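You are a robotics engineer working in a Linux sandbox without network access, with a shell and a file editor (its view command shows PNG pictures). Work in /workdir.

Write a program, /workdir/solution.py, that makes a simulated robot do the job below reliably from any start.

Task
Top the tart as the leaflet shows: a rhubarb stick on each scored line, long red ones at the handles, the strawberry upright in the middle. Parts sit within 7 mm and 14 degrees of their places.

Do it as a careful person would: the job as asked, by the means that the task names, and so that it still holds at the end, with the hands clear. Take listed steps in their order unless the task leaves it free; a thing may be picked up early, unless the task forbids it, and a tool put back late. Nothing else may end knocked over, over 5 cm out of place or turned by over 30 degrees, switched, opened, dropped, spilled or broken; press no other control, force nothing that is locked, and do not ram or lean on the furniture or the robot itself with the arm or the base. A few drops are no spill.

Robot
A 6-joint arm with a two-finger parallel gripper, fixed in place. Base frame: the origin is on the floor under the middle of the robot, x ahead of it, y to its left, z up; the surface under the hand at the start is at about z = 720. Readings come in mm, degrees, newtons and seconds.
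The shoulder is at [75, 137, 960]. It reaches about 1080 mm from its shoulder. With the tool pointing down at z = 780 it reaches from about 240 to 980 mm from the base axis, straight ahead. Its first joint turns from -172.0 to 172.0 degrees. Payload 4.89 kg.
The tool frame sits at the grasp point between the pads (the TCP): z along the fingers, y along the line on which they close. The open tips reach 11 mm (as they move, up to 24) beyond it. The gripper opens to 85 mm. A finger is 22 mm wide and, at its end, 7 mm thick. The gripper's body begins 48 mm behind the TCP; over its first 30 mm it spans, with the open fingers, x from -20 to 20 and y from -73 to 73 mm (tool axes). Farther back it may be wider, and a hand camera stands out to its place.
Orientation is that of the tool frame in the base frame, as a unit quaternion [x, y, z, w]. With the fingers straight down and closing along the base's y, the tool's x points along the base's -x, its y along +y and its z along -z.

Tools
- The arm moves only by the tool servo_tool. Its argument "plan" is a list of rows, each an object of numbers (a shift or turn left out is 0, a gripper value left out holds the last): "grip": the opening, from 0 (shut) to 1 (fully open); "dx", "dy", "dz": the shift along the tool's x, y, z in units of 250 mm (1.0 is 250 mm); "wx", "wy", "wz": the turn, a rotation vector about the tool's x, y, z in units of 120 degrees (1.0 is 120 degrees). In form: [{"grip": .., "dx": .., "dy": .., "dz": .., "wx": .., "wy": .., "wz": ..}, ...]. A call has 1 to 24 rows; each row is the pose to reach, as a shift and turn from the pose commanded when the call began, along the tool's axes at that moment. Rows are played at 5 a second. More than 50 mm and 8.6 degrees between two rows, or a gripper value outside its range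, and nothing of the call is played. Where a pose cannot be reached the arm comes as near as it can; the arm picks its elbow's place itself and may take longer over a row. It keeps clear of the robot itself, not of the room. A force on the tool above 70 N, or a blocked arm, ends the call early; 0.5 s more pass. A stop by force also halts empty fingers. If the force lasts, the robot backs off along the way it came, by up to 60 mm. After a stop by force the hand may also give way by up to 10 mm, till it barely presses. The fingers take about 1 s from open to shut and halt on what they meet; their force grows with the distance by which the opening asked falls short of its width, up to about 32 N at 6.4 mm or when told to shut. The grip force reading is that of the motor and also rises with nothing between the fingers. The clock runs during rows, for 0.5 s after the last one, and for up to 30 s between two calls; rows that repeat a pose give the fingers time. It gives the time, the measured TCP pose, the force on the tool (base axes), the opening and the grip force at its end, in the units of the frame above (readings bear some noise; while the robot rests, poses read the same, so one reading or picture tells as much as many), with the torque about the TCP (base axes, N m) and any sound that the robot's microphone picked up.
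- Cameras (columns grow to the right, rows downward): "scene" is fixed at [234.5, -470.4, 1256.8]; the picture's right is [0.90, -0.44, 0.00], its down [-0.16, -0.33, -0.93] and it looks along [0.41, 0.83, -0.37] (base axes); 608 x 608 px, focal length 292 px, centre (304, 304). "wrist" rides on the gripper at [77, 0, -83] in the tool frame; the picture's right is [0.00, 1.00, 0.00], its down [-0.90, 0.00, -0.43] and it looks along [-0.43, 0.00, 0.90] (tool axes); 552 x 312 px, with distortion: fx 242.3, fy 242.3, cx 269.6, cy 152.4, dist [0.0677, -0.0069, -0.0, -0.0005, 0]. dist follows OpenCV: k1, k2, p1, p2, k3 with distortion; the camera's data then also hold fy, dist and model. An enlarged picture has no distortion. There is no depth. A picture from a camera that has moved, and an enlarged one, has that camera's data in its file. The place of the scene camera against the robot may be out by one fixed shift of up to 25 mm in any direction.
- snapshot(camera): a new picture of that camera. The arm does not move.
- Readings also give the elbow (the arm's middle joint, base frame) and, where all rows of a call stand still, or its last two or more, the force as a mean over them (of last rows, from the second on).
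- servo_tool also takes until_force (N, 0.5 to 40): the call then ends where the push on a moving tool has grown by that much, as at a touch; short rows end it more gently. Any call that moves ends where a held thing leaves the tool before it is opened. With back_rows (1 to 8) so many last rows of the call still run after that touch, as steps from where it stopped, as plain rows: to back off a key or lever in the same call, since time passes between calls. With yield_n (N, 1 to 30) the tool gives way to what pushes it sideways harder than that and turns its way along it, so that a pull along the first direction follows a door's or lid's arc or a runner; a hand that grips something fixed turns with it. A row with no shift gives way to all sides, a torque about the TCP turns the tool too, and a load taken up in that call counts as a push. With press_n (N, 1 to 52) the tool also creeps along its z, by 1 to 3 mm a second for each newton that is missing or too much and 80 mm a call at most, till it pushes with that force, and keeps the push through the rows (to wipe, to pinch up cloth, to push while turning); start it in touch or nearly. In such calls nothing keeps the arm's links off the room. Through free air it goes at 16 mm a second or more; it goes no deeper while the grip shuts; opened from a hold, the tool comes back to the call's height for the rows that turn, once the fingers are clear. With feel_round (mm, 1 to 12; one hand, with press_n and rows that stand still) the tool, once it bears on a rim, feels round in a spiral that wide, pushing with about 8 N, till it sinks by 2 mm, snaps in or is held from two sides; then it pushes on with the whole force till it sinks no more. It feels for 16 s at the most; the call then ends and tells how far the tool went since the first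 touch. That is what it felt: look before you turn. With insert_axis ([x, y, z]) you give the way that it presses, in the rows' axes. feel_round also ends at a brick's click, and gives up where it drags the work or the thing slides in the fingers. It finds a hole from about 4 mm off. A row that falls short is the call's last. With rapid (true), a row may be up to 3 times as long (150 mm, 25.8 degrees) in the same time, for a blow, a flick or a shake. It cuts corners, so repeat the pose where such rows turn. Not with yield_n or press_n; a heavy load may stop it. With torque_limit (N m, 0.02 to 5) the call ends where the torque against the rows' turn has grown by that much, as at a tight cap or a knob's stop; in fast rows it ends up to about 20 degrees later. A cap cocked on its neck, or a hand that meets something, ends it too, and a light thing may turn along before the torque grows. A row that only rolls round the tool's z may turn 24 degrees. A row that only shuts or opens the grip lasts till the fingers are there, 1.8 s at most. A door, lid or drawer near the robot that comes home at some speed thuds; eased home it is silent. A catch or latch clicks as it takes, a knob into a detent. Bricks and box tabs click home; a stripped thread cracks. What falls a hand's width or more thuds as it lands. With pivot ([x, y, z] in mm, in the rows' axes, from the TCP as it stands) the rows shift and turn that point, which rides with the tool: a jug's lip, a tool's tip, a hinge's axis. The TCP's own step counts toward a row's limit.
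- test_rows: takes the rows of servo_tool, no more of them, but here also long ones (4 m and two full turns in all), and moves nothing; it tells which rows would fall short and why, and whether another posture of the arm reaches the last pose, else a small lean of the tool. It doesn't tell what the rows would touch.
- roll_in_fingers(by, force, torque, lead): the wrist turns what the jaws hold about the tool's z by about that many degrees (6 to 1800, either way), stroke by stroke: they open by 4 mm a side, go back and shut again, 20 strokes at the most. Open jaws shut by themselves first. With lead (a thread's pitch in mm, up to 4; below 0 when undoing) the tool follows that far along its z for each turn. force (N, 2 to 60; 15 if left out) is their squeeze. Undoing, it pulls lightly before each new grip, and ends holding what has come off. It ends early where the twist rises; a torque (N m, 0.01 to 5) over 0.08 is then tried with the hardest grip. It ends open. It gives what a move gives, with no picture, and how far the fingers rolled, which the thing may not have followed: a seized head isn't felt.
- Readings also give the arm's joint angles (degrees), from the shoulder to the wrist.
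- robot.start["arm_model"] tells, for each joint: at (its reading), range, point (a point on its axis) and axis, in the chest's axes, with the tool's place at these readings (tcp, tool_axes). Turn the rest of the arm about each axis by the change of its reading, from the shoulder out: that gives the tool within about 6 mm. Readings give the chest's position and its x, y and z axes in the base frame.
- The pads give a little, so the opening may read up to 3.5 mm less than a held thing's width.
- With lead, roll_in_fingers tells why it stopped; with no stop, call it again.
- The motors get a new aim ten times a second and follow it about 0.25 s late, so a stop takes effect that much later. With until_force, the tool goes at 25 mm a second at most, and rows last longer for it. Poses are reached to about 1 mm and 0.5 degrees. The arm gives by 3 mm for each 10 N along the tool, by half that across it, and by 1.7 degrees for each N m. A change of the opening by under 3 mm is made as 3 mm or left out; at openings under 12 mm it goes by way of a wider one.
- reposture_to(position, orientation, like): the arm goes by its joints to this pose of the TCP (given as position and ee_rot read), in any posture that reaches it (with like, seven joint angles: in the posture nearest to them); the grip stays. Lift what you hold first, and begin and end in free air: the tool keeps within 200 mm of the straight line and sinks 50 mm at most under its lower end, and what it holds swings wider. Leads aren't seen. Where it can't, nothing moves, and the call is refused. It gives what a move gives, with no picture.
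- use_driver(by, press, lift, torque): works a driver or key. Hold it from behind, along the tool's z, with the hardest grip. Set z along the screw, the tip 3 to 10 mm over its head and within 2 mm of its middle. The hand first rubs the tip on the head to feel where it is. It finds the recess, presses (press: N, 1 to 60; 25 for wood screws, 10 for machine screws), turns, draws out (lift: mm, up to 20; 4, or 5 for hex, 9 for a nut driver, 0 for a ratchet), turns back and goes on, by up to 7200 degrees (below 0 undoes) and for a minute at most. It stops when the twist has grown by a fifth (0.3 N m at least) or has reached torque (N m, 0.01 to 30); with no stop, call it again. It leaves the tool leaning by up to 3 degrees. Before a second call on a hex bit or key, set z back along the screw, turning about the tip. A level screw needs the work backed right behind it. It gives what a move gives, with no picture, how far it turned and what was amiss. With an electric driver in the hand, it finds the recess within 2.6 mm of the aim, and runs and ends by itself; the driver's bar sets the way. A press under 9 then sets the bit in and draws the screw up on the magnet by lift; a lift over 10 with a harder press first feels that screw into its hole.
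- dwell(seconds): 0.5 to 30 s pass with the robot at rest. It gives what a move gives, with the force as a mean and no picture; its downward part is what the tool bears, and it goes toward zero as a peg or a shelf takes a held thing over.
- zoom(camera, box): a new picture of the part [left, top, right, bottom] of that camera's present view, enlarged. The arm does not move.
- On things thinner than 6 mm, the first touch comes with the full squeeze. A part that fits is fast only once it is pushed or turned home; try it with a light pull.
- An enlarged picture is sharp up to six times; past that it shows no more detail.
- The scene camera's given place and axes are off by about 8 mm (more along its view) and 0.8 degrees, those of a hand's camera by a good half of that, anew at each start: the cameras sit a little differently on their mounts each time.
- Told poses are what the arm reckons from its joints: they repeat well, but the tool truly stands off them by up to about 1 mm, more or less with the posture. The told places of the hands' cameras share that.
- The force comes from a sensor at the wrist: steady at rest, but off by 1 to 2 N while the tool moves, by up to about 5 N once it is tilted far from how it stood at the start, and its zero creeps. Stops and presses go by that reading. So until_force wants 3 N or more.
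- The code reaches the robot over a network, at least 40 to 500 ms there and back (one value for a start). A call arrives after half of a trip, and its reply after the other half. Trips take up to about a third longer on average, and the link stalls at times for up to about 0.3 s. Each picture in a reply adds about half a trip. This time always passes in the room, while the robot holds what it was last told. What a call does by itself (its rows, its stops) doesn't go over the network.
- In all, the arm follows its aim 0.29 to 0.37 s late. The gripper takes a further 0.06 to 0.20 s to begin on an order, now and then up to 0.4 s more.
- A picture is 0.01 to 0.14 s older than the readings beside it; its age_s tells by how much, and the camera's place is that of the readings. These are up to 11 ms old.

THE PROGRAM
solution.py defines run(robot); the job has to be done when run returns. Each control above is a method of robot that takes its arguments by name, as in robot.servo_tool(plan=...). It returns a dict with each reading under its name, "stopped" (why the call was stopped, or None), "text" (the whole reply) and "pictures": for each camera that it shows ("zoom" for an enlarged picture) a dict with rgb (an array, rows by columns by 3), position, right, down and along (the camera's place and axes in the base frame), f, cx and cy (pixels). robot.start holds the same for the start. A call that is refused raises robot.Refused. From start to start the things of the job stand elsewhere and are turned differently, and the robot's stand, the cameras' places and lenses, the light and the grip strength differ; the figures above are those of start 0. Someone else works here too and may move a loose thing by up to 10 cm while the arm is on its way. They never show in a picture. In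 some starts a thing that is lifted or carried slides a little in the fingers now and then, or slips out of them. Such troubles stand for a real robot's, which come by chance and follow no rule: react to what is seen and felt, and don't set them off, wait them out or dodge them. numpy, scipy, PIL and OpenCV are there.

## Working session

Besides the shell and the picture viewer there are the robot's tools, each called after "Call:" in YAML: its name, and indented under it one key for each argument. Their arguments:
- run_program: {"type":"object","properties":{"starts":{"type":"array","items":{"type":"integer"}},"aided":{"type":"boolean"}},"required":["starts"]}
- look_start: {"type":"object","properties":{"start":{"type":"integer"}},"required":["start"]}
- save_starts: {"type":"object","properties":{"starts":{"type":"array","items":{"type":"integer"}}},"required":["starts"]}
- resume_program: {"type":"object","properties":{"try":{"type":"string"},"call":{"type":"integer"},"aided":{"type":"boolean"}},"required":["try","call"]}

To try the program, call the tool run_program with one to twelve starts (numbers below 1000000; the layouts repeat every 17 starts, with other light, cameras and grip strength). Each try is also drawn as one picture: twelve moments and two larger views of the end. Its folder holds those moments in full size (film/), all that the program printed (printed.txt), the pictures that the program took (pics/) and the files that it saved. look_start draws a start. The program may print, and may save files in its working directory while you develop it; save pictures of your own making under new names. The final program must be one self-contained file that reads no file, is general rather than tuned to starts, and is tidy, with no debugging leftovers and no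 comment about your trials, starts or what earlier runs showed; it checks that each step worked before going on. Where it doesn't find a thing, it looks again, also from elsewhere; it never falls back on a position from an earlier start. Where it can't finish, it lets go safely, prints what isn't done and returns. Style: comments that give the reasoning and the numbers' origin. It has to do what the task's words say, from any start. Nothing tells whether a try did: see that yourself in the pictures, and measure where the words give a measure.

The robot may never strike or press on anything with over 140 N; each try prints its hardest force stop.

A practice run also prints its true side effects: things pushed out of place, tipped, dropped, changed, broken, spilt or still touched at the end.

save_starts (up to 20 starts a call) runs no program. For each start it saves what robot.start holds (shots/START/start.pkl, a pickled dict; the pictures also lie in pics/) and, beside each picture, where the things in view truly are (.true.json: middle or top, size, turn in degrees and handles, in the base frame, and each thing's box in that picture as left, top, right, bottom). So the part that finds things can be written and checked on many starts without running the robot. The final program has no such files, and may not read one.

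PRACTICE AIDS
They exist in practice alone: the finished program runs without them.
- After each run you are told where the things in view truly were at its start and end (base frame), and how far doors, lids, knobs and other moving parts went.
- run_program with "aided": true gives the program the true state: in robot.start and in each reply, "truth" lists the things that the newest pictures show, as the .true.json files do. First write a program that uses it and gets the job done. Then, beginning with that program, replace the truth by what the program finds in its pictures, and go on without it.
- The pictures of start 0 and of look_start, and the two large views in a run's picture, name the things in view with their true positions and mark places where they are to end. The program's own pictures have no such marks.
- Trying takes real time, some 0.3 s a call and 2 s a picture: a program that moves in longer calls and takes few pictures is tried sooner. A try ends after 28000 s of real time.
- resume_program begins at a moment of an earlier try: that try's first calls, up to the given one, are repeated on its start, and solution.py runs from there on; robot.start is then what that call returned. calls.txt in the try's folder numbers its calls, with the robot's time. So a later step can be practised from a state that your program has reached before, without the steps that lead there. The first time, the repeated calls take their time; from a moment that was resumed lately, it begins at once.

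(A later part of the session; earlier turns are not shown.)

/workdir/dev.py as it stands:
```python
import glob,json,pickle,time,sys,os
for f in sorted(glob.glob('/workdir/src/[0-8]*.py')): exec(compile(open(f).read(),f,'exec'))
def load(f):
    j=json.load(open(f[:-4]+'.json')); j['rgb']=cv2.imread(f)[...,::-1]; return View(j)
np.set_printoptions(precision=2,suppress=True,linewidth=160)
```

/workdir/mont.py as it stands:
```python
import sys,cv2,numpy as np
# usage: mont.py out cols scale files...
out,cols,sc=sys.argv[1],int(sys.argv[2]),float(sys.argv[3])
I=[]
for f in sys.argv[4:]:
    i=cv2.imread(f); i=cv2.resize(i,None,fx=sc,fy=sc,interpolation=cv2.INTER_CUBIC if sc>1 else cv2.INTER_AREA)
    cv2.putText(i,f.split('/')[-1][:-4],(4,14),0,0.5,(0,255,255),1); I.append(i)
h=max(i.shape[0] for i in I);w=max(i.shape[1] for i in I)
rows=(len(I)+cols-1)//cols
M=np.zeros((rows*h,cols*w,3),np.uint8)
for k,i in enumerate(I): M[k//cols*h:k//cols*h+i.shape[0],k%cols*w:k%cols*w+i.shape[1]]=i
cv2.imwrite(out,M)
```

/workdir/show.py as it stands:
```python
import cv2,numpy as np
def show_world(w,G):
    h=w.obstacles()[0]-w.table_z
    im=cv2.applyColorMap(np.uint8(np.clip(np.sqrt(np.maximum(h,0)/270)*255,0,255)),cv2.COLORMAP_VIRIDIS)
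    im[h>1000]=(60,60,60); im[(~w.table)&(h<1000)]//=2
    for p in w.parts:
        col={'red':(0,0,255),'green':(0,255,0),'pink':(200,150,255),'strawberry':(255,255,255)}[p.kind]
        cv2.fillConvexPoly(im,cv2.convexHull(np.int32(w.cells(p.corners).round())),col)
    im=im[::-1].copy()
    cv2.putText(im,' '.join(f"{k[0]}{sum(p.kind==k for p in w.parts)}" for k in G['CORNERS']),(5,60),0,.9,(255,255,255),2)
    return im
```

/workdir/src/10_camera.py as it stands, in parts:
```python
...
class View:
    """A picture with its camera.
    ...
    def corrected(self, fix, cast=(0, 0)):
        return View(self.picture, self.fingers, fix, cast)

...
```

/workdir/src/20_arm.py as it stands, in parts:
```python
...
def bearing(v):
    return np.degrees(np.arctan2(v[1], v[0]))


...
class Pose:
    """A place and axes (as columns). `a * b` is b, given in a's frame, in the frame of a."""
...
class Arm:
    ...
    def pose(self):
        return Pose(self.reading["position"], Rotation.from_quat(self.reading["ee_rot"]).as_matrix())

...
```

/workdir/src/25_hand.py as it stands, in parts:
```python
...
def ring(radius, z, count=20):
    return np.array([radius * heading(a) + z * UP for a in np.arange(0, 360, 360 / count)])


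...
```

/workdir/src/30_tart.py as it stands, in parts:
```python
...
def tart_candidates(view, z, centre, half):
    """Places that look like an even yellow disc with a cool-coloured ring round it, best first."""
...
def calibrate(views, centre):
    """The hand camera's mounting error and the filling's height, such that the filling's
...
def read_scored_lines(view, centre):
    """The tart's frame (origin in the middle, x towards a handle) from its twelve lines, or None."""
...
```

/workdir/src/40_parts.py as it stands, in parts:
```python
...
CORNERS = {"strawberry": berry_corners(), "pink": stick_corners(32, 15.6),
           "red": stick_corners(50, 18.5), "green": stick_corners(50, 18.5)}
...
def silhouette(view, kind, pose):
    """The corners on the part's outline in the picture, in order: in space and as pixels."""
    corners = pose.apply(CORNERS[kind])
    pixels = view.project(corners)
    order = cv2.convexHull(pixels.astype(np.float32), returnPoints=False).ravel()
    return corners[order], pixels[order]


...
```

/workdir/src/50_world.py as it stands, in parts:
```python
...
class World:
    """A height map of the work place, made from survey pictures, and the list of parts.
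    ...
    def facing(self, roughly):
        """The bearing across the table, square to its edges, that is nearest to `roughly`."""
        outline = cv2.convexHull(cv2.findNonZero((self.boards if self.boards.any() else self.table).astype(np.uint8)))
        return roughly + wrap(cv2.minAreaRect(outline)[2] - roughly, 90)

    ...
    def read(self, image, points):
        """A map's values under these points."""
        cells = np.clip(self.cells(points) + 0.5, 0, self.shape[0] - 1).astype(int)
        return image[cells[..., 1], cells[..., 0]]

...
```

Call:
run_program:
  starts: [13,15,5]
  aided: true

```text
start 13: the program ran to its end; ended at 55 s after 23 calls; force stops 0; side effects: none; picture: runs/009_start13/film.png
truly, at the start (base frame, mm): long red rhubarb stick middle [386.0, 812.0, 736.0], turned 50.0 degrees; long green rhubarb stick middle [120.0, 776.0, 734.0], turned -110.0 degrees; long red rhubarb stick middle [469.0, 344.0, 736.0], turned -18.0 degrees; long green rhubarb stick middle [316.0, 825.0, 736.0], turned 35.0 degrees; long red rhubarb stick middle [347.0, 910.0, 732.0], turned 16.0 degrees; long green rhubarb stick middle [689.0, 343.0, 736.0], turned -50.0 degrees; long red rhubarb stick middle [656.0, 406.0, 736.0], turned -166.0 degrees; long green rhubarb stick middle [147.0, 839.0, 727.0], turned -135.0 degrees; long red rhubarb stick middle [590.0, 258.0, 736.0], turned 53.0 degrees; long green rhubarb stick middle [544.0, 319.0, 736.0], turned 54.0 degrees; long red rhubarb stick middle [286.0, 718.0, 736.0], turned 51.0 degrees; long green rhubarb stick middle [730.0, 487.0, 733.0], turned -17.0 degrees; short pink rhubarb stick middle [312.0, 650.0, 728.0], turned -124.0 degrees; short pink rhubarb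 stick middle [576.0, 395.0, 736.0], turned -167.0 degrees; short pink rhubarb stick middle [679.0, 530.0, 735.0], turned -11.0 degrees; short pink rhubarb stick middle [741.0, 417.0, 736.0], turned 134.0 degrees
truly, at the end (base frame, mm): long red rhubarb stick middle [386.0, 812.0, 736.0], turned 50.0 degrees; long green rhubarb stick middle [120.0, 776.0, 734.0], turned -110.0 degrees; long red rhubarb stick middle [469.0, 344.0, 736.0], turned -18.0 degrees; long green rhubarb stick middle [316.0, 825.0, 736.0], turned 35.0 degrees; long red rhubarb stick middle [347.0, 910.0, 732.0], turned 16.0 degrees; long red rhubarb stick middle [656.0, 406.0, 736.0], turned -166.0 degrees; long green rhubarb stick middle [147.0, 839.0, 727.0], turned -135.0 degrees; long red rhubarb stick middle [590.0, 258.0, 736.0], turned 53.0 degrees; long green rhubarb stick middle [544.0, 319.0, 736.0], turned 54.0 degrees; long red rhubarb stick middle [286.0, 718.0, 736.0], turned 51.0 degrees; long green rhubarb stick middle [730.0, 487.0, 733.0], turned -17.0 degrees; short pink rhubarb stick middle [312.0, 650.0, 728.0], turned -124.0 degrees; short pink rhubarb stick middle [576.0, 395.0, 736.0], turned -167.0 degrees; short pink rhubarb stick middle [255.0, 777.0, 736.0], turned -113.0 degrees; short pink rhubarb stick middle [165.0, 658.0, 736.0], turned -88.0 degrees; strawberry middle [389.0, 366.0, 734.0], turned -95.0 degrees
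clock 54.0 calls 23 views 11 cpu 17

start 15: the program ran to its end; ended at 46 s after 25 calls; force stops 0; side effects: none; picture: runs/009_start15/film.png
truly, at the start (base frame, mm): long red rhubarb stick middle [744.0, -415.0, 736.0], turned 121.0 degrees; long green rhubarb stick middle [633.0, -111.0, 736.0], turned 83.0 degrees; long red rhubarb stick middle [302.0, -510.0, 736.0], turned 157.0 degrees; long green rhubarb stick middle [764.0, -355.0, 736.0], turned 22.0 degrees; long red rhubarb stick middle [855.0, -300.0, 736.0], turned -22.0 degrees; long green rhubarb stick middle [255.0, -657.0, 736.0], turned -47.0 degrees; long red rhubarb stick middle [305.0, -636.0, 736.0], turned 178.0 degrees; long green rhubarb stick middle [790.0, -170.0, 727.0], turned 135.0 degrees; long red rhubarb stick middle [104.0, -587.0, 732.0], turned 14.0 degrees; long green rhubarb stick middle [187.0, -513.0, 735.0], turned -168.0 degrees; long red rhubarb stick middle [672.0, -356.0, 736.0], turned 112.0 degrees; long green rhubarb stick middle [362.0, -684.0, 736.0], turned -46.0 degrees; short pink rhubarb stick middle [529.0, -225.0, 736.0], turned 20.0 degrees; short pink rhubarb stick middle [369.0, -607.0, 736.0], turned -148.0 degrees; short pink rhubarb stick middle [442.0, -675.0, 736.0], turned -178.0 degrees; short pink rhubarb stick middle [349.0, -742.0, 736.0], turned 12.0 degrees
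truly, at the end (base frame, mm): long green rhubarb stick middle [633.0, -111.0, 736.0], turned 83.0 degrees; long red rhubarb stick middle [302.0, -510.0, 736.0], turned 157.0 degrees; long green rhubarb stick middle [255.0, -657.0, 736.0], turned -47.0 degrees; long red rhubarb stick middle [305.0, -636.0, 736.0], turned 178.0 degrees; long green rhubarb stick middle [790.0, -170.0, 727.0], turned 135.0 degrees; long red rhubarb stick middle [104.0, -587.0, 732.0], turned 14.0 degrees; long green rhubarb stick middle [187.0, -513.0, 735.0], turned -168.0 degrees; long red rhubarb stick middle [672.0, -356.0, 736.0], turned 112.0 degrees; long green rhubarb stick middle [362.0, -684.0, 736.0], turned -46.0 degrees; short pink rhubarb stick middle [529.0, -225.0, 736.0], turned 20.0 degrees; short pink rhubarb stick middle [369.0, -607.0, 736.0], turned -148.0 degrees; short pink rhubarb stick middle [442.0, -675.0, 736.0], turned -178.0 degrees; short pink rhubarb stick middle [349.0, -742.0, 736.0], turned 12.0 degrees; short pink rhubarb stick middle [643.0, -288.0, 736.0], turned 150.0 degrees; short pink rhubarb stick middle [581.0, -168.0, 736.0], turned 169.0 degrees; strawberry middle [319.0, -420.0, 735.0], turned 15.0 degrees
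clock 46.4 calls 25 views 12 cpu 18

start 5: the program ran to its end; ended at 58 s after 25 calls; force stops 0; side effects: none; picture: runs/009_start5/film.png
truly, at the start (base frame, mm): long red rhubarb stick middle [853.0, 102.0, 736.0], turned 77.0 degrees; long green rhubarb stick middle [608.0, 230.0, 736.0], turned 1.0 degrees; long red rhubarb stick middle [629.0, -294.0, 736.0], turned 124.0 degrees; long green rhubarb stick middle [778.0, 172.0, 736.0], turned -170.0 degrees; long red rhubarb stick middle [818.0, 234.0, 736.0], turned 109.0 degrees; long green rhubarb stick middle [695.0, -435.0, 736.0], turned -2.0 degrees; long red rhubarb stick middle [657.0, -379.0, 736.0], turned 69.0 degrees; long green rhubarb stick middle [703.0, 230.0, 736.0], turned 0.0 degrees; long red rhubarb stick middle [600.0, -435.0, 736.0], turned 8.0 degrees; long green rhubarb stick middle [532.0, -412.0, 733.0], turned -33.0 degrees; long red rhubarb stick middle [724.0, 119.0, 736.0], turned 29.0 degrees; long green rhubarb stick middle [781.0, -363.0, 736.0], turned 178.0 degrees; short pink rhubarb stick middle [561.0, 23.0, 728.0], turned -59.0 degrees; short pink rhubarb stick middle [695.0, -321.0, 736.0], turned 5.0 degrees; short pink rhubarb stick middle [764.0, -310.0, 736.0], turned 142.0 degrees; short pink rhubarb stick middle [826.0, -430.0, 736.0], turned 53.0 degrees
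truly, at the end (base frame, mm): long red rhubarb stick middle [853.0, 102.0, 736.0], turned 77.0 degrees; long green rhubarb stick middle [608.0, 230.0, 736.0], turned 1.0 degrees; long red rhubarb stick middle [629.0, -294.0, 736.0], turned 124.0 degrees; long green rhubarb stick middle [778.0, 172.0, 736.0], turned -170.0 degrees; long red rhubarb stick middle [818.0, 234.0, 736.0], turned 109.0 degrees; long green rhubarb stick middle [695.0, -435.0, 736.0], turned -2.0 degrees; long red rhubarb stick middle [657.0, -379.0, 736.0], turned 69.0 degrees; long green rhubarb stick middle [703.0, 230.0, 736.0], turned 0.0 degrees; long red rhubarb stick middle [600.0, -435.0, 736.0], turned 8.0 degrees; long green rhubarb stick middle [532.0, -412.0, 733.0], turned -33.0 degrees; long red rhubarb stick middle [724.0, 119.0, 736.0], turned 29.0 degrees; long green rhubarb stick middle [781.0, -363.0, 736.0], turned 178.0 degrees; short pink rhubarb stick middle [561.0, 23.0, 728.0], turned -59.0 degrees; short pink rhubarb stick middle [695.0, -321.0, 736.0], turned 5.0 degrees; short pink rhubarb stick middle [764.0, -310.0, 736.0], turned 142.0 degrees; short pink rhubarb stick middle [826.0, -430.0, 736.0], turned 53.0 degrees
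clock 56.9 calls 25 views 12 cpu 17
```

```bash
cd /workdir; ls runs; cat runs/*/log.txt
```

```text
002_start1
003_start5
004_start5
005_start0
007_start11
007_start13
007_start15
007_start3
008_start15
009_start13
009_start15
009_start5
[6s c3 v1] survey -100 0 3
[10s c5 v2] survey -120 200 3
[15s c7 v3] survey 0 170 -1
[15s c7 v3] survey 20 0 3
[18s c9 v4] survey 0 -220 3
[21s c11 v5] survey -100 -420 2
[21s c11 v5] survey -120 -220 3
[28s c13 v6] cal 0 3
[38s c15 v7] cal 80 3
[42s c17 v8] cal 60 3
[45s c19 v9] cal 0 2
[45s c19 v9] cal -80 3
[51s c21 v10] cal -100 3
[54s c23 v11] calibrated (array([-1.2,  2.8,  1.5,  0. , -0. ,  0. ]), np.float64(742.278053997015), 0.26228275743583773)
[4s c3 v1] survey -100 0 3
[7s c5 v2] survey -120 200 3
[11s c7 v3] survey 0 170 3
[13s c9 v4] survey 20 0 3
[15s c11 v5] survey 0 -220 3
[22s c13 v6] survey -100 -420 0
[22s c13 v6] survey -120 -220 3
[24s c15 v7] cal 0 3
[33s c17 v8] cal 80 3
[37s c19 v9] cal 60 3
[39s c21 v10] cal 0 2
[39s c21 v10] cal -80 3
[44s c23 v11] cal -100 3
[46s c25 v12] calibrated (array([-4.9,  2.7,  2.8, -0. , -0. ,  0. ]), np.float64(742.1850826577086), 0.09252062952242547)
[5s c3 v1] survey -100 0 3
[9s c5 v2] survey -120 200 3
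[15s c7 v3] survey 0 170 3
[18s c9 v4] survey 20 0 3
[20s c11 v5] survey 0 -220 -1
[20s c11 v5] survey -100 -420 -1
[20s c11 v5] survey -120 -220 3
[29s c13 v6] cal 0 3
[38s c15 v7] cal 80 3
[42s c17 v8] cal 60 3
[45s c19 v9] cal 0 3
[49s c21 v10] cal -80 3
[54s c23 v11] cal -100 3
[57s c25 v12] calibrated (array([-2.6, -1.4, -4.6,  0. ,  0. , -0. ]), np.float64(742.4224320672463), 0.18614916708444418)
```

```bash
cd /workdir && cat >> dev.py <<'E'
from show import show_world
def load_run(d):
    M=pickle.load(open(d+'/views.pkl','rb')); fs=[f for f in sorted(glob.glob(d+'/pics/*.png')) if not os.path.basename(f).startswith('000')]
    fs.sort(key=lambda f:int(os.path.basename(f).split('_')[0]))
    assert len(fs)==len(M),(len(fs),len(M))
    V=[]
    for m,f in zip(M,fs):
        v=View(dict(m['meta'],rgb=cv2.imread(f)[...,::-1]),m['fingers'],m['fix'],m['cast']); v.truth=m['truth']; v.tool=Pose(*m['pose']); v.opening=m['opening']; v.file=f; V.append(v)
    return V
def draw(v,kind,pose,col=(0,255,255),im=None):
    im=v.rgb.copy() if im is None else im
    cv2.polylines(im,[np.round(silhouette(v,kind,pose)[1]*16).astype('i4')],True,col,1,cv2.LINE_AA,4); return im
def tile(I,cols,out='tmp/a.png',rgb=True):
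    h=max(i.shape[0] for i in I);w=max(i.shape[1] for i in I); M=np.zeros(((len(I)+cols-1)//cols*h,cols*w,3),np.uint8)
    for k,i in enumerate(I): M[k//cols*h:k//cols*h+i.shape[0],k%cols*w:k%cols*w+i.shape[1]]=i
    cv2.imwrite(out,M[...,::-1] if rgb else M)
def desc(p): return f"{p.p.round(1)} yaw {bearing(p.axes[:,0]):.1f} pitch {np.degrees(np.arcsin(p.axes[2,0])):.1f} roll {np.degrees(np.arctan2(p.axes[2,1],p.axes[2,2])):.0f}"
def kind_of(n): return next((k for k in CORNERS if k in n),None)
def things(t): return t['things'] if isinstance(t,dict) else (t or [])
E
cat > t_world.py <<'E'
exec(open('dev.py').read())
O=[]
for d in sys.argv[1:]:
    V=load_run(d); S=[v for v in V if v.opening<5]; C=[v for v in V if v.opening>80][:6]
    c=tart_candidates(S[0],742,S[0].position,400)[0]; cast=V[-1].cast
    fix,z,rms=calibrate(C,c); c[2]=z
    tart=read_scored_lines(C[0].corrected(fix,cast),c)
    t=time.time(); w=World([v.corrected(fix,cast) for v in S],tart,np.array([60,0,0])+ring(300,0)); print(d,tart.p,bearing(tart.axes[:,0]),w.facing(bearing(c)),time.time()-t)
    T={tuple(t['centre']):t for v in V for t in things(v.truth) if kind_of(t['name'])}
    E=[]
    for t in T.values():
        p=min(w.parts,key=lambda p:np.linalg.norm(p.pose.p-t['centre'])); e=np.linalg.norm(p.pose.p-t['centre']); E.append(e); p.hit=1
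        if e>5 or p.kind!=kind_of(t['name']): print('  ',t['name'],t['centre'],t.get('tilt'),'->',p.kind,round(e,1),round(p.quality,2))
    print('  truths',len(T),'median err',np.median(E).round(1),'minq',min(p.quality for p in w.parts),'extra',[(p.kind,p.pose.p.round().tolist(),round(p.quality,2)) for p in w.parts if not hasattr(p,'hit')])
    O.append(cv2.resize(show_world(w,globals()),None,fx=.8,fy=.8,interpolation=cv2.INTER_AREA))
tile(O,3,rgb=False)
E
python3 t_world.py runs/009*; python3 mont.py tmp/b.png 3 1 $(ls runs/009_start13/pics/*wrist.png | tail -n +2)
```

```text
runs/009_start13 [459.95 586.29 742.28] 134.81452846735968 43.33627700805664 6.6662352085113525
   long red rhubarb stick [469.0, 344.0, 736.0] 0 -> red 9.4 0.81
   long green rhubarb stick [730.0, 487.0, 733.0] 17 -> green 6.2 0.71
   short pink rhubarb stick [679.0, 530.0, 735.0] 29 -> pink 7.4 0.73
  truths 16 median err 2.2 minq 0.7147419452667236 extra [('pink', [165.0, 659.0, 736.0], np.float64(0.87)), ('strawberry', [389.0, 365.0, 735.0], np.float64(0.82)), ('pink', [256.0, 778.0, 736.0], np.float64(0.87))]
runs/009_start15 [ 516.6 -459.2  742.2] 44.893585718535654 -47.166915893554695 6.531479358673096
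   long green rhubarb stick [187.0, -513.0, 735.0] 19 -> green 7.0 0.81
  truths 16 median err 1.3 minq 0.7907883524894714 extra [('pink', [582.0, -167.0, 736.0], np.float64(0.89)), ('strawberry', [320.0, -418.0, 735.0], np.float64(0.86)), ('pink', [644.0, -288.0, 736.0], np.float64(0.88))]
runs/009_start5 [ 740.61 -109.2   742.42] 89.91012148200761 -0.8394393920898331 5.462195873260498
   long red rhubarb stick [629.0, -294.0, 736.0] 0 -> red 8.5 0.84
   long green rhubarb stick [532.0, -412.0, 733.0] 11 -> green 5.0 0.85
  truths 16 median err 1.5 minq 0.7686695456504822 extra [('pink', [703.0, 174.0, 736.0], np.float64(0.89)), ('pink', [645.0, 166.0, 736.0], np.float64(0.86)), ('strawberry', [576.0, -120.0, 735.0], np.float64(0.85))]
```

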